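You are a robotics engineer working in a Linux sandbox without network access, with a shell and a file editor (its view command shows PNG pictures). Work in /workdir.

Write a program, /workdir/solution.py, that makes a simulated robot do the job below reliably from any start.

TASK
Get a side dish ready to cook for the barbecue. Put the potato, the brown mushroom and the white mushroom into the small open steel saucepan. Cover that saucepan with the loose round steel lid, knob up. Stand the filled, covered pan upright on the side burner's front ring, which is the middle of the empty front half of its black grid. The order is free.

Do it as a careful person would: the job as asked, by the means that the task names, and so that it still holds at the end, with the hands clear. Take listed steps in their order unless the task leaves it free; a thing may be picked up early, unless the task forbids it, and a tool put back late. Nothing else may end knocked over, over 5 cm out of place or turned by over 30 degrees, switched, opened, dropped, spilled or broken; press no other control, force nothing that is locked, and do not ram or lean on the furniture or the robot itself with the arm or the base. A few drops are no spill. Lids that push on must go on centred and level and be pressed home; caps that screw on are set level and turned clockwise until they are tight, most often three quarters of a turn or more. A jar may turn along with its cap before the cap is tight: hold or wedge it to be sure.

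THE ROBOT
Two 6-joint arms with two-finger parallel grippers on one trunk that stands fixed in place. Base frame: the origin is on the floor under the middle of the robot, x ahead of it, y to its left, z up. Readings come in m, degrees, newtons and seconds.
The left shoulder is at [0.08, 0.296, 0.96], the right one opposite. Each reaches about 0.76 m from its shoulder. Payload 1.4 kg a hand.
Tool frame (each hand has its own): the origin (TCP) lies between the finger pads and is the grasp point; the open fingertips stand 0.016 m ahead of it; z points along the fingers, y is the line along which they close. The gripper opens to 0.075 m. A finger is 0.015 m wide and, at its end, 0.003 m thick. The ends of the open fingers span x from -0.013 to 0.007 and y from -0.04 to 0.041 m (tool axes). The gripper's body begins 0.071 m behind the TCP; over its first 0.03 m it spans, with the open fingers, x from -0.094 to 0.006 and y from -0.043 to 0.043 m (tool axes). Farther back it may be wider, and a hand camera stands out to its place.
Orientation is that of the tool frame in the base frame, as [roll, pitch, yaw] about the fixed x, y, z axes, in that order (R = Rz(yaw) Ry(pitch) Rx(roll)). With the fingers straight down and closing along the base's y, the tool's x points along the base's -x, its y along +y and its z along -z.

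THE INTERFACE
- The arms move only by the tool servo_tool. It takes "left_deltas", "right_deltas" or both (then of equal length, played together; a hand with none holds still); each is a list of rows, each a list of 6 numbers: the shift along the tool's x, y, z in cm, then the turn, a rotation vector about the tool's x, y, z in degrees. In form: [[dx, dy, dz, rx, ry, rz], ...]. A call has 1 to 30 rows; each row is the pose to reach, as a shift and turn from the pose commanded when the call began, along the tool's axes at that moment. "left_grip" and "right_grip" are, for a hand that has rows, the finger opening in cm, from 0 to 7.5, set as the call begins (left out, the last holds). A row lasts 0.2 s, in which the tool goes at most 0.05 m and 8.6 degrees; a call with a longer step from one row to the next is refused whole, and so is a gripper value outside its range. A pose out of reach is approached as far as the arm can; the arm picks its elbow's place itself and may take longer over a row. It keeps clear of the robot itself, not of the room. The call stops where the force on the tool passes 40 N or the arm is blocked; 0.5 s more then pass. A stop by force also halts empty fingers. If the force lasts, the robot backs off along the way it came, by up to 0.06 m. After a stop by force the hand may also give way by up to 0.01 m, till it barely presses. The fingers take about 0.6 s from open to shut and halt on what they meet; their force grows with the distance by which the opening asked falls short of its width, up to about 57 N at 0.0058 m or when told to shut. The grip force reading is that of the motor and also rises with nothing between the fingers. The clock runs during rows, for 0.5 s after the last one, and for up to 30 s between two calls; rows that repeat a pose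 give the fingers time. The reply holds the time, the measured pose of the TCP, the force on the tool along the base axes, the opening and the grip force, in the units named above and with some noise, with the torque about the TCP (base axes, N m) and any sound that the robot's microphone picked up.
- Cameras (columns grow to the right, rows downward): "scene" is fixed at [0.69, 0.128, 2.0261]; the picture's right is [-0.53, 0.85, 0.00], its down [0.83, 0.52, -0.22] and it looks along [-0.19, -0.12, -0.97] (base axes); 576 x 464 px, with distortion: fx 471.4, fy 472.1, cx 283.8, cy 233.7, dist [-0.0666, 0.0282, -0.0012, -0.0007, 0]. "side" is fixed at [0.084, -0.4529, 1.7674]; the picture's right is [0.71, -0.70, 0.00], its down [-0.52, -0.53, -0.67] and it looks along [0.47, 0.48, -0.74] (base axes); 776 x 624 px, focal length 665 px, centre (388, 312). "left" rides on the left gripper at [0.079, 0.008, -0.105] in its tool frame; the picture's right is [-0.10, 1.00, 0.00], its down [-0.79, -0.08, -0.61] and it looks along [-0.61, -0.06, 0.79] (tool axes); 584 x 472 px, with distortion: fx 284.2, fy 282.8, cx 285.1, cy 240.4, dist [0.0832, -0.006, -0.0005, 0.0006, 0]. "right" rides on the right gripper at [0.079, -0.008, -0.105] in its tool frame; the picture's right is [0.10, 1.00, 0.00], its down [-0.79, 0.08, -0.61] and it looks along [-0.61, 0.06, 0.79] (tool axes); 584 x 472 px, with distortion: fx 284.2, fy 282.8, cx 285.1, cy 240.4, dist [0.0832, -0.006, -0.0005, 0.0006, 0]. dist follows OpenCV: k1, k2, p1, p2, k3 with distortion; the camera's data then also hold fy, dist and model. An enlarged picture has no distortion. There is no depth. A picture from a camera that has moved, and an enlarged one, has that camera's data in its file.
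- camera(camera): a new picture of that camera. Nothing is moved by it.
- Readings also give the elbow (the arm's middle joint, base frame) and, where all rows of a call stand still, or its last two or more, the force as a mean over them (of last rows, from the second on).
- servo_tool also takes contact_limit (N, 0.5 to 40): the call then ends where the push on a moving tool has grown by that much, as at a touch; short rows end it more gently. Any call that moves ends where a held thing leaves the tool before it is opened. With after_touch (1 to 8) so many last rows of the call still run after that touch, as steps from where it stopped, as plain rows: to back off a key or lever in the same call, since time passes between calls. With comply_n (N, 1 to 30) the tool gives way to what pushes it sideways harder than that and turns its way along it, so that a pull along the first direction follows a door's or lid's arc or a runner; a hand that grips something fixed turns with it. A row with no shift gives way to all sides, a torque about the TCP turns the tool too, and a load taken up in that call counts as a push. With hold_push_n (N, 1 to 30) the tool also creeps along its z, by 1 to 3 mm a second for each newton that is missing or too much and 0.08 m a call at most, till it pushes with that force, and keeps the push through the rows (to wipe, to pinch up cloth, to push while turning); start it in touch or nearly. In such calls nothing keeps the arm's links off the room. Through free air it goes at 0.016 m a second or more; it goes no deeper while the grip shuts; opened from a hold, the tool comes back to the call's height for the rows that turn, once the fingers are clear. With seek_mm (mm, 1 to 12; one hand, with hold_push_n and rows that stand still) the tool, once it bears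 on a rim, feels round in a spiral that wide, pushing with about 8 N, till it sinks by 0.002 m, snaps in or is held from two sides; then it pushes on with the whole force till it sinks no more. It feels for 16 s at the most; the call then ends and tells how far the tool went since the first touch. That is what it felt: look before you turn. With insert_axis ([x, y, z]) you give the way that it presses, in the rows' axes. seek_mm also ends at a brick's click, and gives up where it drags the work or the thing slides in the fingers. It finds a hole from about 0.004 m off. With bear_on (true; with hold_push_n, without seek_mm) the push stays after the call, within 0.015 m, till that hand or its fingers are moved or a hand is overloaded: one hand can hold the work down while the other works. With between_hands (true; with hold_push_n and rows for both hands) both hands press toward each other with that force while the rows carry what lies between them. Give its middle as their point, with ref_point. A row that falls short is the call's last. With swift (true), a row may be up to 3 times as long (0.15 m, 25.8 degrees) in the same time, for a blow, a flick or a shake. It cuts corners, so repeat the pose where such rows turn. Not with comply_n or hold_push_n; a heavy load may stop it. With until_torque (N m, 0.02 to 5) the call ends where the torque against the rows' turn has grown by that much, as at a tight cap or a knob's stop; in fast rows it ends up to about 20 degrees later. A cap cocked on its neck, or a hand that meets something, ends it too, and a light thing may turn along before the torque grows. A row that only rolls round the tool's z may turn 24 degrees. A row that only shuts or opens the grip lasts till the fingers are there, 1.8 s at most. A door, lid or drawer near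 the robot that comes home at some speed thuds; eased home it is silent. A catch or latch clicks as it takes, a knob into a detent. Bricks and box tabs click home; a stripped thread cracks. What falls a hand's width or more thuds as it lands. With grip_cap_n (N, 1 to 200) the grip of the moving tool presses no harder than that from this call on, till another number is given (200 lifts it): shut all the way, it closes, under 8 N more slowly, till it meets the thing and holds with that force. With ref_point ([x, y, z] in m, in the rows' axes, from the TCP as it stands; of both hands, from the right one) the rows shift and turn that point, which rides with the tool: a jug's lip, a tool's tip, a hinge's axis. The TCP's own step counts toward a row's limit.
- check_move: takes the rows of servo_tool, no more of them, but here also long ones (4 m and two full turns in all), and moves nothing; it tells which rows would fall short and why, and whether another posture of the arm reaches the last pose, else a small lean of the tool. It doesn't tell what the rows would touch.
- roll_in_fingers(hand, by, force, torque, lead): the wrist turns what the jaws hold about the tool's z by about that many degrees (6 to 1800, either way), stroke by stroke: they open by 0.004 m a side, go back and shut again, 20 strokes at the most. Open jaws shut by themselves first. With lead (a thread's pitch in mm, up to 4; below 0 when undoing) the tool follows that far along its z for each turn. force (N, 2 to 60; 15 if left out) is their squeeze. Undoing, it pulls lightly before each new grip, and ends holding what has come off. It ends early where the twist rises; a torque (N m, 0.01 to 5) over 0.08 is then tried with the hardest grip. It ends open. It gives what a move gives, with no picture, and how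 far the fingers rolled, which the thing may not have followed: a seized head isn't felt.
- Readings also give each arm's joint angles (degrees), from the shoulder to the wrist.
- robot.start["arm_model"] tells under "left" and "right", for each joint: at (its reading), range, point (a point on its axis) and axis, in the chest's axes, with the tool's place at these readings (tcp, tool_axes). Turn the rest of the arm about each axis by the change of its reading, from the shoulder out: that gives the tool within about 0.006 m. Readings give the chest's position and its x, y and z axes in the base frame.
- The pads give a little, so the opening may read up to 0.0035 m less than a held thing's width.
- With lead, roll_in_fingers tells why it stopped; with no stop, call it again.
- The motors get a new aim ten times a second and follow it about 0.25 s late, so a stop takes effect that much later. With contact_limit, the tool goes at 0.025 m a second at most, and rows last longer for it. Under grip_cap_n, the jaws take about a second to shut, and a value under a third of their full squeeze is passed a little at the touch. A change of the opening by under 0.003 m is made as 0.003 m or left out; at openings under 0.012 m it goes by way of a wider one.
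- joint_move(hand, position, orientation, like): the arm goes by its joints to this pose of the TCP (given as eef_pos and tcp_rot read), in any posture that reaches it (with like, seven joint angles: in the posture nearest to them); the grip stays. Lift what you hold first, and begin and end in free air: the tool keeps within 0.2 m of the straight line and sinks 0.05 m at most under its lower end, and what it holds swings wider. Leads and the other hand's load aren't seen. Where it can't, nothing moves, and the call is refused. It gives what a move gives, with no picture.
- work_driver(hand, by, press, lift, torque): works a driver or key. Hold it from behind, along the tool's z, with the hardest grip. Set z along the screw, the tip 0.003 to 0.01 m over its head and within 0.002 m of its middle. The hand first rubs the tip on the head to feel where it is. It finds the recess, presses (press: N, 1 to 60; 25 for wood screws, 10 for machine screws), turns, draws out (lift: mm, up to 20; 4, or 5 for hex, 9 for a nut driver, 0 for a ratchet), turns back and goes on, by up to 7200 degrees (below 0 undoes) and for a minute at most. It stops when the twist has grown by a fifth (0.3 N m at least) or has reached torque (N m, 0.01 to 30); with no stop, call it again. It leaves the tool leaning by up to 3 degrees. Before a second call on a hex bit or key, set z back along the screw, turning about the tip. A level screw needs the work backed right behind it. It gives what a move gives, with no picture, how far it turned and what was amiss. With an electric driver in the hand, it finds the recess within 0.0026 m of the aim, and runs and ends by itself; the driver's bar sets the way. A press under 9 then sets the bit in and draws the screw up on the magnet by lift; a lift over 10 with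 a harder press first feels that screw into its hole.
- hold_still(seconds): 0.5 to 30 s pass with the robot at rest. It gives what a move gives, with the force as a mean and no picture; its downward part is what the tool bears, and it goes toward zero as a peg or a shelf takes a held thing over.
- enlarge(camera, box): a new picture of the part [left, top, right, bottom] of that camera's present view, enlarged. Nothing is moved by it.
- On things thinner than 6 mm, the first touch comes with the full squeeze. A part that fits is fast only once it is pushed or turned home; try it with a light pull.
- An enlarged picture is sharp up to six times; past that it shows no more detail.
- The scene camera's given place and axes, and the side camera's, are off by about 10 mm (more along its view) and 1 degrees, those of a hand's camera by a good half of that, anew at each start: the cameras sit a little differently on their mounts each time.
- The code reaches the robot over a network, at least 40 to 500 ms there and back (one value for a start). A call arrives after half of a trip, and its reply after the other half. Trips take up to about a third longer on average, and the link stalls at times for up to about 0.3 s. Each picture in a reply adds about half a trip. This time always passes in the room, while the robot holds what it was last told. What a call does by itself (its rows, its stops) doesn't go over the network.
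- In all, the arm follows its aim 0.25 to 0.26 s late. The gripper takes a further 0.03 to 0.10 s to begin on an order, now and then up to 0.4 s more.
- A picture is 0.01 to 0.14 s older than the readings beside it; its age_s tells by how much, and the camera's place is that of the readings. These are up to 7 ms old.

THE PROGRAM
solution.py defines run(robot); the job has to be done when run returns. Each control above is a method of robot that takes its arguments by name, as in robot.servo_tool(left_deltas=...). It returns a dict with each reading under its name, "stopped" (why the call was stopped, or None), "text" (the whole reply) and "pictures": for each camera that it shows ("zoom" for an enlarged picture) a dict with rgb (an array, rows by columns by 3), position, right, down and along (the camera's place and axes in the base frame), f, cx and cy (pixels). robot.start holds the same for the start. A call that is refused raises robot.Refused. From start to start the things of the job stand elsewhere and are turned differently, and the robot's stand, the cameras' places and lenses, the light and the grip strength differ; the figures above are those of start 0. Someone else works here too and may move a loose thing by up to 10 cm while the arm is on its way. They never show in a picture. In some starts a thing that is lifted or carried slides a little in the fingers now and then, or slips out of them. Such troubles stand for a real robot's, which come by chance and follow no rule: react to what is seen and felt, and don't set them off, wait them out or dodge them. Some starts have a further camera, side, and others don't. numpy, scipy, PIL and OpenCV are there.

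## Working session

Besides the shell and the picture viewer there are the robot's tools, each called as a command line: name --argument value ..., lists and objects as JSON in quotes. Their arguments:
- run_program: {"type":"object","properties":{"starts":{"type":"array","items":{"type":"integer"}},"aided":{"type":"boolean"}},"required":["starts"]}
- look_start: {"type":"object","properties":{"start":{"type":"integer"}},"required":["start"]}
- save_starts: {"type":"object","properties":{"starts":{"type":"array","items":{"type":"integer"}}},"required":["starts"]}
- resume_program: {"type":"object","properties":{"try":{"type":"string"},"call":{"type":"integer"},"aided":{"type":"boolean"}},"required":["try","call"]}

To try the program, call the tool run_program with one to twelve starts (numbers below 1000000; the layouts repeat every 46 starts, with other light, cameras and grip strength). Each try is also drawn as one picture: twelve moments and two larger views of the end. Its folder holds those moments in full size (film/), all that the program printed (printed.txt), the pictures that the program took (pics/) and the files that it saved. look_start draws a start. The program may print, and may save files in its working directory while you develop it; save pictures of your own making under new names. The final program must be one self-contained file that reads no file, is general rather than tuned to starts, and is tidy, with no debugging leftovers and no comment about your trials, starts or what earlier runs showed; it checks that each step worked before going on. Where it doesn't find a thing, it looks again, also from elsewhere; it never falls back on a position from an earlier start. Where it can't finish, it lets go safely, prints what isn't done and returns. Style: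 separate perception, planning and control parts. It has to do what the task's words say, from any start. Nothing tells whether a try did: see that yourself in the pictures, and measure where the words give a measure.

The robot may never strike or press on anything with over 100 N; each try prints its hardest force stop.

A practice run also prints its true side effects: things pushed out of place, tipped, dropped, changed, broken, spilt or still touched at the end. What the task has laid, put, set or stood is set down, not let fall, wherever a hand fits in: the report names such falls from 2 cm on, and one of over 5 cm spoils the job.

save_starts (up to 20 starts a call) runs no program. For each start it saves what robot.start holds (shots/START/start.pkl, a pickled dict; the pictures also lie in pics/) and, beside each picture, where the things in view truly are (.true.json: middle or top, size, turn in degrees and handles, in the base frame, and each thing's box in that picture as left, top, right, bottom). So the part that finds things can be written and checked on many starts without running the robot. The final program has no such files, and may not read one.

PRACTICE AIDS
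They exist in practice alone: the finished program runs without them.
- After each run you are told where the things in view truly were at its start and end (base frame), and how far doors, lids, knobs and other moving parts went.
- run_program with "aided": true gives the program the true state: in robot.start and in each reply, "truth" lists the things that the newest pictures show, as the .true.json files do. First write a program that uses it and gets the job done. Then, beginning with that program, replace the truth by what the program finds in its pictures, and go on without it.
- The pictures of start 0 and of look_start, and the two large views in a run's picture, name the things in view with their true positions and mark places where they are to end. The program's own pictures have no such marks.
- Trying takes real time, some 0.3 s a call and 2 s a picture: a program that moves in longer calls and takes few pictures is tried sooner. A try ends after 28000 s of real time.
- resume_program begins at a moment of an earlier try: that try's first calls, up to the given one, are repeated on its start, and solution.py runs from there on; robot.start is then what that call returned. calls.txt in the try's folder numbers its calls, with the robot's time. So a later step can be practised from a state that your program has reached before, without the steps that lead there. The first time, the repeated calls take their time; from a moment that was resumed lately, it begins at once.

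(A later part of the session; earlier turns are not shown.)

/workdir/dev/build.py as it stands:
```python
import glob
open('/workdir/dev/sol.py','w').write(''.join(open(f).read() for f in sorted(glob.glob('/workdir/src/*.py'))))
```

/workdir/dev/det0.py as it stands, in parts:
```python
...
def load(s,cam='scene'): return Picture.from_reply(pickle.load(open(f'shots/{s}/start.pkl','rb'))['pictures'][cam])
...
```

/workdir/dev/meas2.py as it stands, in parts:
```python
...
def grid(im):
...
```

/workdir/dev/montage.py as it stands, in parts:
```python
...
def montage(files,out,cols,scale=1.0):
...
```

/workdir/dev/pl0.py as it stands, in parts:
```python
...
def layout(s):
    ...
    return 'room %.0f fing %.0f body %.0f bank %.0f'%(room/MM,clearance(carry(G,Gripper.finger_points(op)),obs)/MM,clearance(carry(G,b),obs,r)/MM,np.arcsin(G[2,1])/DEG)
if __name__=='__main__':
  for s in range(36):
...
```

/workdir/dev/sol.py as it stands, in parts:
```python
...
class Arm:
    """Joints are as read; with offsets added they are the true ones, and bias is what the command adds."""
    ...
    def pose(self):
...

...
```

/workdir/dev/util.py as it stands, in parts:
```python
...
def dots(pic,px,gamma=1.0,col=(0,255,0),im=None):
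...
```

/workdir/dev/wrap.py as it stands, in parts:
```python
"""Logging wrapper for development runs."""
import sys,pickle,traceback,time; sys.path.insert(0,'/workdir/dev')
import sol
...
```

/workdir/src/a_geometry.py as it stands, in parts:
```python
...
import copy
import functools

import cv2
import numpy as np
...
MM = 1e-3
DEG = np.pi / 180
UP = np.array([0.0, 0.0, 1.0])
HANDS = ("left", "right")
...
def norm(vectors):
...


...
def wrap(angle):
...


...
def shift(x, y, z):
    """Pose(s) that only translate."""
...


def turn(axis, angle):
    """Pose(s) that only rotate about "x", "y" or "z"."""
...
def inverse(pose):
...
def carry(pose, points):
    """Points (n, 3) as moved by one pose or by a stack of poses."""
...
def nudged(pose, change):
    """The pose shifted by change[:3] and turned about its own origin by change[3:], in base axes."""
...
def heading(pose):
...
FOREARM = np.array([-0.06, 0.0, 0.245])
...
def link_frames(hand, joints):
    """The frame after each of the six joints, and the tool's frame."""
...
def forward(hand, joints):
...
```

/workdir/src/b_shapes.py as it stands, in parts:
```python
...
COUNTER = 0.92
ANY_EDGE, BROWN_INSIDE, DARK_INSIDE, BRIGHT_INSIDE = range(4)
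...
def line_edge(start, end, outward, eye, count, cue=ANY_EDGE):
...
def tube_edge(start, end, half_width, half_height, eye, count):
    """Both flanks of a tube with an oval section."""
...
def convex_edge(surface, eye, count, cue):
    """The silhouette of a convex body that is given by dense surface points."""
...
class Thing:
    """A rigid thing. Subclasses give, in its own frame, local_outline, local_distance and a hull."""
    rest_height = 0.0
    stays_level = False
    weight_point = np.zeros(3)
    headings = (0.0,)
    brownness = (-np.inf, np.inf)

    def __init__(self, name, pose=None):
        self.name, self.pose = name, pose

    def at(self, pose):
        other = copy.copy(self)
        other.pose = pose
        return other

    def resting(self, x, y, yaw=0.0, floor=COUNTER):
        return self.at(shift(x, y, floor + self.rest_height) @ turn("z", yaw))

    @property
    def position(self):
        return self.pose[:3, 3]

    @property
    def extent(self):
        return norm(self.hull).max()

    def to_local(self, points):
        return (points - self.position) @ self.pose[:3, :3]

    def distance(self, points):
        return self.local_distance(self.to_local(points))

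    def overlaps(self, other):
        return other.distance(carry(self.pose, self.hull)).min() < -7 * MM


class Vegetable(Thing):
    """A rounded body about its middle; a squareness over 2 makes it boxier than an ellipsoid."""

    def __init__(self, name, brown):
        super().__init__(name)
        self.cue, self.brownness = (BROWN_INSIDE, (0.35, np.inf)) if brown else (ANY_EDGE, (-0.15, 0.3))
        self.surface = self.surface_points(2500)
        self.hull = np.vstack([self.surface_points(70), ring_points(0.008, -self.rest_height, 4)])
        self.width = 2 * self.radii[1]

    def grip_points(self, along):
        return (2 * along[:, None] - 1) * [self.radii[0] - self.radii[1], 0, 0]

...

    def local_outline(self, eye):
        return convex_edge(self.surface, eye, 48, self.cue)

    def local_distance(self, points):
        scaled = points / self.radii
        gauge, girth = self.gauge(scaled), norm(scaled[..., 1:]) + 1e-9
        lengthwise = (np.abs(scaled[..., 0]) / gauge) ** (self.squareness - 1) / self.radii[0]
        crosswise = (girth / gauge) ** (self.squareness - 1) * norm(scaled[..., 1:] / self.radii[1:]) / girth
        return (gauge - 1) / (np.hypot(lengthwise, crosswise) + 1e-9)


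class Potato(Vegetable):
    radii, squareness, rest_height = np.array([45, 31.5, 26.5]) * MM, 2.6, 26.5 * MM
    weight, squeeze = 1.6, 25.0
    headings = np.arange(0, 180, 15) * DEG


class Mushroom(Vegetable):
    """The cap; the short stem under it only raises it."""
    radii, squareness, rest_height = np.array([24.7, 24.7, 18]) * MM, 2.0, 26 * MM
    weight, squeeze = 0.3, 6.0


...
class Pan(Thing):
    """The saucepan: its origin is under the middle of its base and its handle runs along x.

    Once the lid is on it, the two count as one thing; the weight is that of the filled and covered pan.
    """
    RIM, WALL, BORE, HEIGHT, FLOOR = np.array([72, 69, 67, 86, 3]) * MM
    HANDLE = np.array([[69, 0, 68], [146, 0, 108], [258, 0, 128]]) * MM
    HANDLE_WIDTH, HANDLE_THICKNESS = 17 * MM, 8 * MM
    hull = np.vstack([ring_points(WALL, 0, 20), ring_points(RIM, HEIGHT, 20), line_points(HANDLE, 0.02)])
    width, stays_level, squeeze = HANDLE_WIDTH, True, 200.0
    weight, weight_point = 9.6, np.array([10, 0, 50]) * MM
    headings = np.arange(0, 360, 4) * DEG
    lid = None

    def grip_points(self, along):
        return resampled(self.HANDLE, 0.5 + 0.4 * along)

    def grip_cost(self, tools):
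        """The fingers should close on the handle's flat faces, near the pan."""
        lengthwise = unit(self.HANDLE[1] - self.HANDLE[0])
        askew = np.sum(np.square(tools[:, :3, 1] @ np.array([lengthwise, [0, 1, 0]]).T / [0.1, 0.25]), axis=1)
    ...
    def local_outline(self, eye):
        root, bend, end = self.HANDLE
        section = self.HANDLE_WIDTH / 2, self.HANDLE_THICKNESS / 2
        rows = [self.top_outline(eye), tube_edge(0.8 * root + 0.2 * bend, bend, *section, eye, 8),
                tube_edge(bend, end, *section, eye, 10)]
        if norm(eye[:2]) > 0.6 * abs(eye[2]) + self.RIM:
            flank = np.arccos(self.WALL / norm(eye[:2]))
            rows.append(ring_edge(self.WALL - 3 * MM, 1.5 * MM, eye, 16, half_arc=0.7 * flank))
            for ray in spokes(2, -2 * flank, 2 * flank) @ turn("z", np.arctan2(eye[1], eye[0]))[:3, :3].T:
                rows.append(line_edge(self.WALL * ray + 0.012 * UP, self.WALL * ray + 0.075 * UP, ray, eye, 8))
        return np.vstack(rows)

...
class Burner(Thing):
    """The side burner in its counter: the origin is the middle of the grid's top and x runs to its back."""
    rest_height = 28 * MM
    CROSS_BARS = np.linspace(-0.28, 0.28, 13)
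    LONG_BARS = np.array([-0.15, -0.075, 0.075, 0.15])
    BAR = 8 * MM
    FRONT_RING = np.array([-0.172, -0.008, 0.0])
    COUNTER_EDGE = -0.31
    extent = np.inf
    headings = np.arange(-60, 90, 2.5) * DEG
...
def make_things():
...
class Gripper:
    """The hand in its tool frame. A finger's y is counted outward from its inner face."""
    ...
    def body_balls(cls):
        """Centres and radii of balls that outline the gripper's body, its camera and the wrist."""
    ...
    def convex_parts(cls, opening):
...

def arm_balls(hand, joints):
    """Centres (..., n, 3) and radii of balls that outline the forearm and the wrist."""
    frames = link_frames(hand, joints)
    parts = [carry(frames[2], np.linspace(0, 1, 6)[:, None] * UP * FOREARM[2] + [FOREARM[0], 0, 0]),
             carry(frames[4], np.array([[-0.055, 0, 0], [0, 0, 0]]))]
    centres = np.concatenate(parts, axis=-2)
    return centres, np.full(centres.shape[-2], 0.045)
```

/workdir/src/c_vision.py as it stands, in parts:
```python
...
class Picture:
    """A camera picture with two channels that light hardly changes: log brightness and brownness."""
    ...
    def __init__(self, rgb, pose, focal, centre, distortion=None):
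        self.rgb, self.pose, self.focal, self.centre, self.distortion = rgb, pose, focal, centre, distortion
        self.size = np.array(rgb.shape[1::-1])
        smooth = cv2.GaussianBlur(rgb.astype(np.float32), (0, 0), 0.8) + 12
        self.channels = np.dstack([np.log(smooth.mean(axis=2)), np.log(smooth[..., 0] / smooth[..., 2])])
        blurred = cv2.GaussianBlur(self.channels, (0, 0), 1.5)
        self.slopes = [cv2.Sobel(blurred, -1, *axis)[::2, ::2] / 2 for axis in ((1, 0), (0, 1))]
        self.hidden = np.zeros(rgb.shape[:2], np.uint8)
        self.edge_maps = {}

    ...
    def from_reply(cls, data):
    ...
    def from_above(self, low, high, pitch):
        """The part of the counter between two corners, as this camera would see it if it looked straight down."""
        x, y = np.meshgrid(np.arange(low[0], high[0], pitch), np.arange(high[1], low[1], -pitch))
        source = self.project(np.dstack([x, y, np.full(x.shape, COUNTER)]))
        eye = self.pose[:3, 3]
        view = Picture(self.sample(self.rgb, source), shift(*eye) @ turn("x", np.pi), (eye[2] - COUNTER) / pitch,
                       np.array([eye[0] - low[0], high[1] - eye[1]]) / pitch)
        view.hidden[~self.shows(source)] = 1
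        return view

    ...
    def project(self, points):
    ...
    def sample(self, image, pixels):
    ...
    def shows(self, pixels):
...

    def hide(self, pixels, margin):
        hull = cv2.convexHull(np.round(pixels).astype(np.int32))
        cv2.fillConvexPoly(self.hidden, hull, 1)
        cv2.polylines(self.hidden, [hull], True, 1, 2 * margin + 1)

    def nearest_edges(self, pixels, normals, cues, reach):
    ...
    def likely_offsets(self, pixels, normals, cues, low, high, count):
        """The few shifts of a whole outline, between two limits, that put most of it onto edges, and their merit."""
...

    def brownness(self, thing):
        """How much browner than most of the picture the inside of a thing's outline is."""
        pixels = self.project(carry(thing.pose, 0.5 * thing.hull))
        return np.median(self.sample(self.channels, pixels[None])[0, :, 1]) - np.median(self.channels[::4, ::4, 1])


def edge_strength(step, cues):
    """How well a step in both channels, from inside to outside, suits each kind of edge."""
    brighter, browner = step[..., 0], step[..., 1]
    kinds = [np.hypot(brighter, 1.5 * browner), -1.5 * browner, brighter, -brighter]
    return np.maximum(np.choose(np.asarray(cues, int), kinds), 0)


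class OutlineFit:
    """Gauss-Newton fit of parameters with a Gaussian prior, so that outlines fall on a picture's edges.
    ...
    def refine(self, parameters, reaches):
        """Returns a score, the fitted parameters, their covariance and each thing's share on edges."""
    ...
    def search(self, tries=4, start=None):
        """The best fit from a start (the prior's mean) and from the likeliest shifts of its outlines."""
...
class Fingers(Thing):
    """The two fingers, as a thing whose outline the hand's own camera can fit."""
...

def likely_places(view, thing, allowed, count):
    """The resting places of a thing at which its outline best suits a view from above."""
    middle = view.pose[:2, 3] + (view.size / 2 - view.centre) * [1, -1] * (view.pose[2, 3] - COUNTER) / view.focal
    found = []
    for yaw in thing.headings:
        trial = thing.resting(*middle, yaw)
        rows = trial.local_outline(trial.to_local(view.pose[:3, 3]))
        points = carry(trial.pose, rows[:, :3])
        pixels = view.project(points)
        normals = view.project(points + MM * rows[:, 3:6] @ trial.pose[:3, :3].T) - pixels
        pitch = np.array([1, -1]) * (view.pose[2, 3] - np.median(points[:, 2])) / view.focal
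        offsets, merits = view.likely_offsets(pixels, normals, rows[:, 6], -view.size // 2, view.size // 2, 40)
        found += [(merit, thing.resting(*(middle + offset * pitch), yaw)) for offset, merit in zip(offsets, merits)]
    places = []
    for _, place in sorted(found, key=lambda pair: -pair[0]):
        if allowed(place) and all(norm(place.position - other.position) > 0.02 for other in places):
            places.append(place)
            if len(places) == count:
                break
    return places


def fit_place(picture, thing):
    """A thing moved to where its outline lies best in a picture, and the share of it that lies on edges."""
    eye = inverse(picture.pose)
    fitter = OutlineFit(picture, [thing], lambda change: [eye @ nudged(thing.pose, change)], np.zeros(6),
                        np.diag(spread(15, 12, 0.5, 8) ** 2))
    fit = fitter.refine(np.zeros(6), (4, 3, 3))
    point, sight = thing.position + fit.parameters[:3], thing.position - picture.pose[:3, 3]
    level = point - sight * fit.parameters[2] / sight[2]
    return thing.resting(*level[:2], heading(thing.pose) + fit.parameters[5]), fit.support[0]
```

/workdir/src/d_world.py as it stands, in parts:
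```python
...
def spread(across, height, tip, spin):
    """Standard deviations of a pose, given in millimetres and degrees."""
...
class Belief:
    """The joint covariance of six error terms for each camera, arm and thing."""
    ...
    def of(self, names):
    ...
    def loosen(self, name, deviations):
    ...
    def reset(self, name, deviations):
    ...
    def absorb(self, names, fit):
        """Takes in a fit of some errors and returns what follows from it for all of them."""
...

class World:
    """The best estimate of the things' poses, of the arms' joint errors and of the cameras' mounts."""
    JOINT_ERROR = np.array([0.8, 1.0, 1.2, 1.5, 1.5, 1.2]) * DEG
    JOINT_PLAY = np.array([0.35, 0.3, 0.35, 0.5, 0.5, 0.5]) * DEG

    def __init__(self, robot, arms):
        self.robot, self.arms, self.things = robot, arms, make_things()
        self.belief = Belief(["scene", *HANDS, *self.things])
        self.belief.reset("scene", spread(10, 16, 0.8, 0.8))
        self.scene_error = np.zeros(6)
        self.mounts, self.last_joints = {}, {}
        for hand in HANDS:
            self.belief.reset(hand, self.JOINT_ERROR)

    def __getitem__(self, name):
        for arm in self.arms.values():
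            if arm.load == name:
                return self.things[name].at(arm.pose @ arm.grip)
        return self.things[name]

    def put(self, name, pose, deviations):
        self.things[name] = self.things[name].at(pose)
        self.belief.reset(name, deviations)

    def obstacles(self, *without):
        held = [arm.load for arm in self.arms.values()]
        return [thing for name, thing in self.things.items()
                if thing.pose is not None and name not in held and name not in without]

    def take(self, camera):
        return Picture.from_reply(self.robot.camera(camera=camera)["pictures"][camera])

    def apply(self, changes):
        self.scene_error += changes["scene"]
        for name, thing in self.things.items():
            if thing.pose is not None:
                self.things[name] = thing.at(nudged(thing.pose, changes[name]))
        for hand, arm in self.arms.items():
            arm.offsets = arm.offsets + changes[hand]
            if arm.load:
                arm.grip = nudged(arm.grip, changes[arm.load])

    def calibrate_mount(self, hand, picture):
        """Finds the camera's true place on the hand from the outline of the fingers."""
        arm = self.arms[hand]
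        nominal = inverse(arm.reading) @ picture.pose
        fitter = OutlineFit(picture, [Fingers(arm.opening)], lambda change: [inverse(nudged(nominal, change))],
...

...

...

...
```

```bash
cd /workdir; python3 - <<'EOF'
p='src/b_shapes.py'; s=open(p).read()
s=s.replace("""    brownness = (-np.inf, np.inf)
""","")
s=s.replace("""    def overlaps(self, other):
""","""    def has_tint(self, brightness, brownness):
        return True

    def overlaps(self, other):
""")
s=s.replace("""        self.cue, self.brownness = (BROWN_INSIDE, (0.35, np.inf)) if brown else (ANY_EDGE, (-0.15, 0.3))
""","""        self.brown = brown
""").replace("convex_edge(self.surface, eye, 48, self.cue)","convex_edge(self.surface, eye, 48, BROWN_INSIDE if self.brown else ANY_EDGE)")
s=s.replace("""    def grip_points(self, along):
        return (2 * along""","""    def has_tint(self, brightness, brownness):
        return brownness > 0.25 if self.brown else abs(brownness) < 0.25 and brightness > -0.15

    def grip_points(self, along):
        return (2 * along""")
s=s.replace("weight, squeeze = 0.3, 6.0","weight, squeeze = 0.3, 4.0").replace("weight, squeeze = 1.6, 25.0","weight, squeeze = 1.6, 20.0")
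s=s.replace("""                tube_edge(bend, end, *section, eye, 10)]
""","""                tube_edge(bend, end, *section, eye, 10), line_edge(end - [0, 0.007, 0], end + [0, 0.007, 0], end, eye, 4)]
""")
s=s.replace("""    def local_distance(self, points):
        radius, height = norm(points[..., :2]), points[..., 2]
        parts = [""","""    def holds(self, thing):
        return norm(self.to_local(thing.position)[:2]) < self.BORE

    def local_distance(self, points):
        radius, height = norm(points[..., :2]), points[..., 2]
        parts = [""")
a=s.index('    def local_outline(self, eye):\n        """Both flanks of the bars'); b=s.index('    def local_distance(self, points):\n        """To the grid')
s=s[:a]+'''    @property
    def ring(self):
        return carry(self.pose, self.FRONT_RING[None])[0]

    def from_edge(self, points):
        return self.to_local(points)[..., 0] - self.COUNTER_EDGE

    def floor_under(self, point):
        x, y, _ = self.to_local(point)
        return COUNTER + self.rest_height * (abs(x) < 0.286 and abs(y) < 0.156)

    def is_work_area(self, point):
        """Whether a point is over the free counter or the front half of the grid."""
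        x, y, _ = self.to_local(point)
        return x > self.COUNTER_EDGE - 0.015 and (y < -0.2 or x < 0 and y < 0.3)

    def long_bar_edges(self, start, end, eye, count):
        return np.vstack([line_edge([start, y + side * self.BAR / 2, 0], [end, y + side * self.BAR / 2, 0],
                                    [0, side, 0], eye, count, BRIGHT_INSIDE)
                          for y in self.LONG_BARS for side in (-1, 1)])

    def local_outline(self, eye):
        """Both flanks of the bars of the grid's front half."""
        rows = [line_edge([x + side * self.BAR / 2, -0.15, 0], [x + side * self.BAR / 2, 0.15, 0], [side, 0, 0],
                          eye, 8, BRIGHT_INSIDE) for x in self.CROSS_BARS[:7] for side in (-1, 1)]
        return np.vstack(rows + [self.long_bar_edges(self.CROSS_BARS[0], 0, eye, 6)])

'''+s[b:]
a=s.index('def arm_balls(')
s=s[:a]+'''def arm_balls(hand, joints):
    """Centres (..., n, 3) and radii of balls that outline the forearm and the wrist."""
    frames = link_frames(hand, joints)
    parts = [carry(frames[2], np.linspace(0, 1, 6)[:, None] * UP * FOREARM[2] + [FOREARM[0], 0, 0]),
             carry(frames[4], np.array([[-0.055, 0, 0], [0, 0, 0]]))]
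    centres = np.concatenate(parts, axis=-2)
    return centres, np.full(centres.shape[-2], 0.045)
'''
open(p,'w').write(s)

p='src/c_vision.py'; s=open(p).read()
a=s.index('    def brownness('); b=s.index('def edge_strength(')
s=s[:a]+'''    def outline(self, thing, rows=None):
        """Pixels, normals and kinds of edge of a thing's outline, or of other rows in its frame."""
        rows = thing.local_outline(thing.to_local(self.pose[:3, 3])) if rows is None else rows
        pixels = self.project(carry(thing.pose, rows[:, :3]))
        return pixels, self.project(carry(thing.pose, rows[:, :3] + MM * rows[:, 3:6])) - pixels, rows[:, 6]

    def tint(self, points):
        """How much brighter and browner than most of the picture it is at some points."""
        inside = self.sample(self.channels, self.project(points)[None])[0]
        return np.median(inside, axis=0) - self.usual_tint


'''+s[b:]
s=s.replace("""        self.hidden = np.zeros(rgb.shape[:2], np.uint8)
""","""        self.usual_tint = np.median(self.channels[::4, ::4], axis=(0, 1))
        self.hidden = np.zeros(rgb.shape[:2], np.uint8)
""")
s=s.replace('''    def hide(self, pixels, margin):
        hull = cv2.convexHull(np.round(pixels).astype(np.int32))
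        cv2.fillConvexPoly(self.hidden, hull, 1)
        cv2.polylines(self.hidden, [hull], True, 1, 2 * margin + 1)
''','''    def hide(self, points, margin):
        """Leaves out what lies behind a convex body, or within a margin (m) round it."""
        depth = ((points - self.pose[:3, 3]) @ self.pose[:3, 2]).mean()
        if depth > 2 * margin:
            hull = cv2.convexHull(np.round(self.project(points)).astype(np.int32))
            cv2.fillConvexPoly(self.hidden, hull, 1)
            cv2.polylines(self.hidden, [np.vstack([hull, hull])], True, 1, int(2 * margin * self.focal[0] / depth) + 1)
''')
s=s.replace("(eye[2] - COUNTER) / pitch,\n                       np.array","\n                       np.full(2, (eye[2] - COUNTER) / pitch), np.array").replace("turn(\"x\", np.pi), \n","turn(\"x\", np.pi),\n")
a=s.index('def likely_places(')
s=s[:a]+'''def likely_places(view, thing, allowed, count):
    """The places on the counter at which a thing's outline best suits a view from above."""
    pitch = np.array([1, -1]) * (view.pose[2, 3] - COUNTER) / view.focal
    middle = view.pose[:2, 3] + (view.size / 2 - view.centre) * pitch
    found = []
    for yaw in thing.headings:
        trial = thing.resting(*middle, yaw)
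        nearer = 1 - (thing.rest_height + thing.outline_height) / (view.pose[2, 3] - COUNTER)
        offsets, merits = view.likely_offsets(*view.outline(trial), -view.size // 2, view.size // 2, 40)
        found += [(merit, middle + offset * pitch * nearer, yaw) for offset, merit in zip(offsets, merits)]
    places = []
    for _, spot, yaw in sorted(found, key=lambda entry: -entry[0]):
        place = thing.resting(*spot, yaw)
        if all(norm(place.position - other.position) > 0.02 for other in places) and allowed(place):
            places.append(place)
            if len(places) == count:
                break
    return places


def on_floor(picture, thing, floor):
    """The thing, moved along the picture's line of sight till it rests on a floor."""
    sight = thing.position + thing.outline_height * UP - picture.pose[:3, 3]
    point = thing.position + sight * (floor + thing.rest_height - thing.position[2]) / sight[2]
    return thing.resting(*point[:2], heading(thing.pose), floor)


def fit_place(picture, thing):
    """The share of a thing's outline that lies on edges at best, and the thing at that place."""
    eye = inverse(picture.pose)
    fitter = OutlineFit(picture, [thing], lambda change: [eye @ nudged(thing.pose, change)], np.zeros(6),
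                        np.diag(spread(15, 12, 0.5, 8) ** 2))
    fit = fitter.refine(np.zeros(6), (4, 3, 3))
    fitted = thing.at(nudged(thing.pose, fit.parameters))
    return fit.support[0], on_floor(picture, fitted, thing.position[2] - thing.rest_height)


def at_front_end(view, burner):
    """The grid, slid by whole bars so that its long bars begin at its front."""
    pitch, eye = burner.CROSS_BARS[1] - burner.CROSS_BARS[0], burner.to_local(view.pose[:3, 3])
    merits = []
    for start in burner.CROSS_BARS[0] + pitch * np.arange(-5, 5):
        rows = burner.long_bar_edges(start + burner.BAR, start + pitch - burner.BAR, eye, 4)
        merits.append(view.likely_offsets(*view.outline(burner, rows), [0, 0], [0, 0], 1)[1].sum())
    step = np.argmax(np.convolve(merits, [1, 1, -1, -1], "valid")) - 3
    return burner.at(burner.pose @ shift(step * pitch, 0, 0))
'''
open(p,'w').write(s)
p='src/b_shapes.py'; s=open(p).read()
s=s.replace("    rest_height = 0.0\n    stays_level","    rest_height = outline_height = 0.0\n    stays_level").replace("    headings = np.arange(0, 360, 4) * DEG\n","    headings, outline_height = np.arange(0, 360, 4) * DEG, HEIGHT\n")
open(p,'w').write(s)

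p='src/d_world.py'; s=open(p).read()
a=s.index('class World:')
s=s[:a]+'''class World:
    """The best estimate of the things' poses, of the arms' joint errors and of the cameras' mounts."""
    JOINT_ERROR = np.array([0.8, 1.0, 1.2, 1.5, 1.5, 1.2]) * DEG
    JOINT_PLAY = np.array([0.35, 0.3, 0.35, 0.5, 0.5, 0.5]) * DEG
    WORK_AREA = (0.3, -0.8), (1.1, 0.7)
    LEAST_SEEN, LEAST_SUPPORT, FOUND_SUPPORT = 20, 0.35, 0.55

    def __init__(self, robot, arms):
        self.robot, self.arms, self.things = robot, arms, make_things()
        self.belief = Belief(["scene", *HANDS, *self.things])
        self.belief.reset("scene", spread(10, 16, 0.8, 0.8))
        self.scene_error = np.zeros(6)
        self.scene = Picture.from_reply(robot.start["pictures"]["scene"])
        self.mounts, self.last_joints = {}, {}
        for hand in HANDS:
            self.belief.reset(hand, self.JOINT_ERROR)

    def __getitem__(self, name):
        for arm in self.arms.values():
            if arm.load == name:
                return self.things[name].at(arm.pose @ arm.grip)
        return self.things[name]

    def knows(self, name):
        return self.things[name].pose is not None

    def put(self, thing, deviations):
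        self.things[thing.name] = thing
        self.belief.reset(thing.name, deviations)

    def forget(self, name):
        self.things[name] = self.things[name].at(None)

    def standing(self, *without):
        """The things whose places are known and that no hand holds."""
        held = [arm.load for arm in self.arms.values()]
        return [thing for name, thing in self.things.items() if self.knows(name) and name not in (*held, *without)]

    def calibrate_mount(self, hand, data):
        """Finds the camera's true place on the hand from the outline of the fingers; the best result is kept."""
        arm, picture = self.arms[hand], Picture.from_reply(data)
        nominal = inverse(arm.reading) @ picture.pose
        fitter = OutlineFit(picture, [Fingers(arm.opening)], lambda change: [inverse(nudged(nominal, change))],
                            np.zeros(6), np.diag(spread(5, 5, 0.5, 0.5) ** 2))
        along = np.r_[nominal[:3, 2], 0, 0, 0]
        fit = max((fitter.search(start=depth * MM * along) for depth in (-10, 0, 10)), key=lambda fit: fit.score)
        if fit.support[0] > self.mounts.get(hand, (None, -1))[1]:
            self.mounts[hand] = nudged(nominal, fit.parameters), fit.support[0]

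    def take(self, camera, around=None, half_width=0.17):
        """A new picture, enlarged round a point if one is given, with its camera's best known pose."""
        if around is None:
            picture = Picture.from_reply(self.robot.camera(camera=camera)["pictures"][camera])
        else:
            half = half_width * self.scene.focal[0] / norm(around - self.scene.pose[:3, 3])
            middle = np.clip(self.scene.project(around), half, self.scene.size - half)
            box = [int(edge) for edge in (*(middle - half), *(middle + half))]
            picture = Picture.from_reply(self.robot.enlarge(camera=camera, box=box)["pictures"]["zoom"])
        if camera == "scene":
            picture.pose = nudged(picture.pose, self.scene_error)
        else:
            picture.pose = self.arms[camera].pose @ self.mounts[camera][0]
        for hand, arm in self.arms.items():
            for part in Gripper.convex_parts(arm.opening):
                picture.hide(carry(arm.pose, part), 2 * MM if hand == camera else 6 * MM)
            if hand != camera:
                centres, radii = Gripper.body_balls()
                balls = [*zip(carry(arm.pose, centres), radii), *zip(*arm_balls(hand, arm.joints + arm.offsets))]
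                for centre, radius in balls:
                    picture.hide(centre[None], radius + 6 * MM)
        return picture

    def fit(self, picture, camera, names, tries):
        """The errors of a camera, of the arms and of things that best explain a picture; and their names."""
        holders = {arm.load: hand for hand, arm in self.arms.items() if arm.load in names}
        hands = [hand for hand in HANDS if hand == camera or hand in holders.values()]
        slots = ["scene"] * (camera == "scene") + hands + names

        def placing(errors):
            errors = dict(zip(slots, errors.reshape(-1, 6)))
            tools = {hand: forward(hand, self.arms[hand].joints + self.arms[hand].offsets + errors[hand])
                     for hand in hands}
            eye = inverse(nudged(picture.pose, errors[camera]) if camera == "scene"
                          else tools[camera] @ self.mounts[camera][0])
            return [eye @ (tools[holders[name]] @ nudged(self.arms[holders[name]].grip, errors[name])
                           if name in holders else nudged(self.things[name].pose, errors[name])) for name in names]

        fitter = OutlineFit(picture, [self.things[name] for name in names], placing, np.zeros(6 * len(slots)),
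                            self.belief.of(slots))
        return fitter.search(tries), slots

    def correct(self, picture, camera, tries=4):
        """Corrects the estimates by a picture; returns the things that it should show but does not."""
        for hand, arm in self.arms.items():
            travel = np.abs(arm.joints - self.last_joints.get(hand, 0)).max()
            self.last_joints[hand] = arm.joints
            self.belief.loosen(hand, self.JOINT_PLAY * np.clip(travel / (15 * DEG), 0.4 * (hand == camera), 1.3))
        names = [name for name in self.things if self.knows(name) and picture.shows(picture.outline(self[name])[0]).any()
                 and (camera == "scene" or name != "side burner")]
        missing = []
        while names:
            for name in names:
                self.belief.loosen(name, spread(0.5, 0, 0, 0.2))
            fit, slots = self.fit(picture, camera, names, tries)
            absent = [name for name, seen, support in zip(names, fit.seen, fit.support)
                      if seen >= self.LEAST_SEEN and support < self.LEAST_SUPPORT]
            if not absent:
                self.apply(self.belief.absorb(slots, fit))
                break
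            missing += absent
            names = [name for name in names if name not in absent]
        return missing

    def apply(self, changes):
        self.scene_error = self.scene_error + changes["scene"]
        for name, thing in self.things.items():
            if self.knows(name):
                self.things[name] = thing.at(nudged(thing.pose, changes[name]))
        for hand, arm in self.arms.items():
            arm.offsets = arm.offsets + changes[hand]
            if arm.load:
                arm.grip = nudged(arm.grip, changes[arm.load])

    def look(self, camera, around=None):
        return self.correct(self.take(camera, around), camera)

    def find(self, picture, names):
        """Searches a picture for things whose places are not known, and enters those that it finds."""
        view = picture.from_above(*self.WORK_AREA, 1.5 * MM)
        loose = spread(50, 0.5, 0.2, 5)
        if not self.knows("side burner"):
            for place in likely_places(view, self.things["side burner"], lambda place: True, 1):
                support, burner = fit_place(picture, at_front_end(view, fit_place(picture, place)[1]))
                if support > self.FOUND_SUPPORT:
                    self.put(burner, loose)
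        if not self.knows("side burner"):
            return
        burner, others = self["side burner"], self.standing("side burner")

        def allowed(place):
            return (burner.is_work_area(place.position) and place.has_tint(*picture.tint(carry(place.pose, place.hull / 2)))
                    and not any(place.overlaps(other) for other in others))

        options = []
        for name in names:
            if not self.knows(name):
                fits = [fit_place(picture, on_floor(picture, place, burner.floor_under(place.position)))
                        for place in likely_places(view, self.things[name], allowed, 3)]
                options.append([(0, None)] + [(support, place) for support, place in fits if support > self.FOUND_SUPPORT])
        for choice in sorted(itertools.product(*options), key=lambda choice: -sum(support for support, _ in choice)):
            places = [place for _, place in choice if place]
            if not any(one.overlaps(other) for one, other in itertools.permutations(places, 2)):
                for place in places:
                    self.put(place, loose)
                return
'''
open(p,'w').write(s)
p='src/a_geometry.py'; s=open(p).read()
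s=s.replace("import functools\n","import functools\nimport itertools\n"); open(p,'w').write(s)
EOF
python3 dev/build.py
cat > dev/det2.py <<'EOF'
from pl0 import *
class Fake:
    def __init__(s,n): s.start=pickle.load(open(f'shots/{n}/start.pkl','rb'))
    def camera(s,camera): return s.start
if __name__=='__main__':
  for s in range(int(sys.argv[1]),int(sys.argv[2])):
    T=layout(s); r=Fake(s); t0=time.time(); arms={h:Arm(r,h) for h in HANDS}; W=World(r,arms)
    pic=W.take('scene'); W.find(pic,list(W.things)); t1=time.time(); miss=W.correct(pic,'scene',0)
    e={n:(W[n].position-T[n].position)/MM for n in T if W.knows(n)}; m=np.mean(list(e.values()),0)
    print(s,miss,[n for n in T if not W.knows(n)],m.round(),' '.join('%s %d,%d'%(n[:3],*(v-m)[:2].round()) for n,v in e.items()),'yaw',[round((wrap(2*(heading(W[n].pose)-heading(T[n].pose)))/2)/DEG,1) for n in('side burner','saucepan','potato') if W.knows(n)],round(t1-t0,1),round(time.time()-t1,1))
EOF
(python3 dev/det2.py 0 18 > /tmp/a.txt & python3 dev/det2.py 18 36 > /tmp/b.txt; wait); cat /tmp/a.txt /tmp/b.txt | sed 's/np.float64//g'
```

```text
0 [] [] [-2.  3.  0.] sau -3,-2 pot -1,0 lid -1,-2 sid 3,1 bro 1,1 whi 1,1 yaw [(-0.4), (-1.5), (-11.2)] 2.5 0.3
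1 [] [] [-16.  18.   0.] sau -2,-2 pot 2,-4 lid 6,-3 sid -2,8 bro -3,-1 whi -1,2 yaw [(1.2), (1.2), (-6.2)] 2.4 0.3
2 [] [] [ 3. -1.  0.] sau -2,-5 pot -1,2 lid 1,-1 sid 0,2 bro 0,1 whi 1,1 yaw [(-0.0), (-2.0), (-9.4)] 2.3 0.4
3 [] [] [-6.  1. -0.] sau -1,-4 pot -2,3 lid 1,-1 sid 2,1 bro 0,1 whi 1,1 yaw [(-0.3), (-1.7), (-7.8)] 2.4 0.3
4 [] [] [-11.  -3.   0.] sau 0,-4 pot 2,1 lid 3,-2 sid -3,4 bro -1,0 whi -1,1 yaw [(0.5), (-0.9), (-4.6)] 2.3 0.3
5 [] [] [19.  0. -0.] sau -2,-4 pot 3,1 lid 6,-3 sid -3,4 bro -2,1 whi -2,1 yaw [(0.6), (-0.9), (-6.5)] 2.2 0.3
6 [] [] [-19.  -6.   0.] sau -4,4 pot -1,1 lid -3,-4 sid 5,-3 bro 2,1 whi 1,1 yaw [(-0.8), (-85.9), (-7.1)] 2.1 0.3
7 [] [] [-5.  0.  0.] sau 1,0 pot -4,1 lid 0,-1 sid 2,-1 bro 0,0 whi 0,1 yaw [(-0.4), (-0.1), (0.8)] 2.4 0.4
8 [] [] [-17. -16.   0.] sau -2,-2 pot -2,1 lid 0,-3 sid 3,0 bro 0,2 whi 1,2 yaw [(-0.5), (-1.9), (-9.1)] 2.3 0.3
9 [] [] [-21.   2.  -0.] sau -2,2 pot 2,0 lid 5,-1 sid -4,0 bro 0,-2 whi -1,0 yaw [(0.6), (2.1), (0.5)] 2.4 0.3
10 [] [] [-10.   4.  -0.] sau 0,4 pot -1,-1 lid 2,-1 sid -1,-1 bro -1,-1 whi -1,0 yaw [(0.2), (1.3), (1.0)] 2.2 0.3
11 [] [] [11.  9.  0.] sau -3,3 pot -2,-1 lid -3,-1 sid 5,0 bro 2,-1 whi 0,0 yaw [(-0.6), (0.8), (-4.6)] 2.2 0.4
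12 [] [] [14. -5. -0.] sau -1,-3 pot -1,2 lid 4,-2 sid -1,1 bro -1,1 whi 0,1 yaw [(0.2), (-1.7), (-2.0)] 2.4 0.3
13 [] [] [21. 12. -0.] sau -1,0 pot -6,2 lid -5,-4 sid 9,-2 bro 2,2 whi 2,1 yaw [(-1.3), (-2.1), (-3.1)] 2.3 0.3
14 [] [] [-4.  5. -0.] sau -3,-3 pot -1,1 lid -1,-1 sid 3,1 bro 1,2 whi 1,1 yaw [(-0.4), (-1.5), (-6.9)] 2.2 0.3
15 [] [] [-12.   1.   0.] sau -4,-2 pot -1,2 lid -3,-1 sid 4,0 bro 2,1 whi 2,0 yaw [(-0.5), (-1.3), (-2.2)] 2.0 0.3
16 [] [] [ 9. 14. -0.] sau 1,1 pot -2,-1 lid 0,-1 sid 1,-1 bro 0,0 whi -1,1 yaw [(-0.4), (-0.0), (-8.3)] 2.1 0.3
17 [] [] [-11.  -9.  -0.] sau 0,-3 pot -2,1 lid -1,-3 sid 1,2 bro 0,2 whi 1,1 yaw [(-0.2), (-1.9), (-5.1)] 2.3 0.3
18 [] [] [-27.  12.  -0.] sau -5,1 pot 1,0 lid 2,0 sid 1,0 bro 1,-1 whi 1,0 yaw [(0.0), (1.1), (-0.5)] 2.4 0.3
19 [] [] [-22.  -8.  -0.] sau -3,2 pot 3,-2 lid 3,0 sid -3,1 bro 0,-1 whi 0,0 yaw [(0.4), (0.8), (-5.9)] 2.4 0.3
20 [] [] [ 1. -7.  0.] sau 2,0 pot -3,1 lid 0,-2 sid 2,-1 bro 0,1 whi 0,1 yaw [(-0.5), (-0.7), (-2.1)] 2.4 0.3
21 [] [] [5. 1. 0.] sau -3,-3 pot -2,2 lid 1,-2 sid 3,1 bro 0,1 whi 1,1 yaw [(-0.1), (-1.3), (-2.8)] 2.3 0.3
22 [] [] [-2. -2. -0.] sau 0,-4 pot 3,0 lid 7,1 sid -6,2 bro -1,-1 whi -2,1 yaw [(1.1), (-0.1), (-1.2)] 2.5 0.3
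23 [] [] [ 1. -5. -0.] sau -1,-1 pot 2,3 lid 5,0 sid -4,1 bro -1,-2 whi -1,0 yaw [(0.7), (0.5), (-1.1)] 2.2 0.3
24 [] [] [12.  3. -0.] sau -6,2 pot 0,1 lid 0,0 sid 3,-2 bro 2,-1 whi 1,1 yaw [(-0.2), (0.3), (-5.1)] 2.5 0.4
25 [] [] [-7.  3. -0.] sau 1,0 pot 1,0 lid 3,-1 sid -1,1 bro -2,0 whi -2,1 yaw [(0.1), (0.1), (-9.3)] 2.9 0.4
26 [] [] [-9.  0.  0.] sau -4,-4 pot 1,2 lid 1,-1 sid 2,2 bro 0,1 whi 1,0 yaw [(-0.2), (-1.9), (-10.8)] 2.2 0.3
27 [] [] [15.  0.  0.] sau -1,-2 pot 0,1 lid 3,-2 sid -2,1 bro 0,1 whi 0,1 yaw [(0.3), (-1.1), (-5.8)] 2.4 0.3
28 [] [] [-1. -3. -0.] sau -2,-3 pot -1,1 lid 5,-2 sid -2,1 bro 0,1 whi 0,2 yaw [(0.2), (-1.3), (-1.0)] 2.6 0.3
29 [] [] [-6. -6. -0.] sau -4,1 pot 1,2 lid -1,-1 sid 3,-2 bro 0,1 whi 1,0 yaw [(-0.3), (0.0), (-8.1)] 2.5 0.3
30 [] [] [ 10. -20.  -0.] sau -3,-3 pot 2,1 lid 2,-6 sid 0,4 bro 0,2 whi 0,2 yaw [(-0.1), (-2.0), (-3.1)] 2.5 0.5
31 [] [] [ 2. -7.  0.] sau -1,-4 pot 4,-1 lid 7,-1 sid -7,5 bro -1,0 whi -1,1 yaw [(1.1), (-0.7), (-11.0)] 2.4 0.3
32 [] [] [ 5. -8. -0.] sau -6,1 pot 0,2 lid 1,-3 sid 2,-1 bro 2,0 whi 1,1 yaw [(-0.0), (-1.3), (-2.5)] 2.3 0.3
33 [] [] [-7. -8.  0.] sau 1,0 pot -4,1 lid -1,-4 sid 4,-1 bro 0,2 whi 1,2 yaw [(-0.6), (-1.3), (-2.9)] 2.2 0.3
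34 [] [] [-11. -13.   0.] sau -1,3 pot 4,0 lid 7,0 sid -6,1 bro -2,-3 whi -3,-1 yaw [(1.0), (2.8), (-6.1)] 2.1 0.3
35 [] [] [-23. -11.  -0.] sau -3,-2 pot -1,1 lid -1,-2 sid 4,0 bro 1,2 whi 1,1 yaw [(-0.5), (-1.8), (-7.1)] 2.2 0.3
```

```bash
cd /workdir; cat > dev/det3.py <<'EOF'
from det2 import *
for s in range(36):
    T=layout(s); r=Fake(s); arms={h:Arm(r,h) for h in HANDS}; W=World(r,arms); pic=W.take('scene'); view=pic.from_above(*W.WORK_AREA,1.5*MM)
    t=T['saucepan']; P=min(likely_places(view,t,lambda p:norm(p.position-t.position)<.04,1),key=lambda p:norm(p.position-t.position)); P=fit_place(pic,P)[1]
    out=[]
    for cue in (ANY_EDGE,BRIGHT_INSIDE):
        ys=np.arange(0,360,2)*DEG; m=[]
        for y in ys:
            q=P.resting(*P.position[:2],y); px,n,c=view.outline(q); m.append(view.likely_offsets(px[64:104],n[64:104],c[64:104]*0+cue,[-2,-2],[2,2],1)[1].sum())
        m=np.array(m); near=np.abs(wrap(ys-heading(t.pose)))<8*DEG; out+=[m[near].max(),m[~near].max()]
    print(s,np.array(out),end=' | ' if s%3<2 else '\n')
EOF
python3 dev/det3.py
```

```text
0 [0.41 0.35 0.39 0.26] | 1 [0.57 0.29 0.57 0.18] | 2 [0.43 0.26 0.39 0.23]
3 [0.64 0.27 0.58 0.24] | 4 [0.42 0.26 0.28 0.18] | 5 [0.57 0.34 0.43 0.22]
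6 [0.24 0.29 0.24 0.23] | 7 [0.34 0.29 0.29 0.18] | 8 [0.47 0.27 0.43 0.2 ]
9 [0.36 0.26 0.36 0.21] | 10 [0.54 0.29 0.47 0.22] | 11 [0.7  0.27 0.7  0.19]
12 [0.42 0.28 0.31 0.25] | 13 [0.55 0.3  0.51 0.2 ] | 14 [0.56 0.27 0.56 0.22]
15 [0.39 0.34 0.31 0.2 ] | 16 [0.43 0.27 0.38 0.17] | 17 [0.4  0.25 0.37 0.2 ]
18 [0.52 0.28 0.45 0.2 ] | 19 [0.54 0.32 0.54 0.24] | 20 [0.48 0.3  0.4  0.27]
21 [0.67 0.26 0.66 0.22] | 22 [0.64 0.28 0.56 0.23] | 23 [0.67 0.28 0.67 0.18]
24 [0.6  0.34 0.59 0.25] | 25 [0.6  0.29 0.55 0.18] | 26 [0.49 0.28 0.49 0.22]
27 [0.46 0.27 0.43 0.22] | 28 [0.34 0.27 0.26 0.25] | 29 [0.45 0.26 0.41 0.21]
30 [0.4  0.33 0.37 0.3 ] | 31 [0.32 0.27 0.26 0.25] | 32 [0.64 0.33 0.64 0.22]
33 [0.64 0.29 0.6  0.23] | 34 [0.56 0.28 0.51 0.18] | 35 [0.54 0.29 0.54 0.2 ]
```

```bash
cd /workdir; cat > /tmp/h.py <<'EOF'
import sys; sys.path.insert(0,'/workdir/dev')
from det2 import *
ims=[]
for s in (6,28,31,7,30,0,9,15):
    T=layout(s); r=Fake(s); arms={h:Arm(r,h) for h in HANDS}; W=World(r,arms); pic=W.take('scene'); c=T['saucepan'].position
    v=pic.from_above(c[:2]-[.36,.15],c[:2]+[.13,.13],1.05*MM); im=v.rgb[...,::-1].copy(); im[v.hidden>0]//=2
    W.find(pic,list(W.things)); W.correct(pic,'scene',0); v.pose=nudged(v.pose,W.scene_error)
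    ims+=[im,dots(v,v.outline(W['saucepan'])[0],im=im.copy())]
montage(ims,'/tmp/m.jpg',4)
EOF
python3 /tmp/h.py
```

```text
(no output)
```

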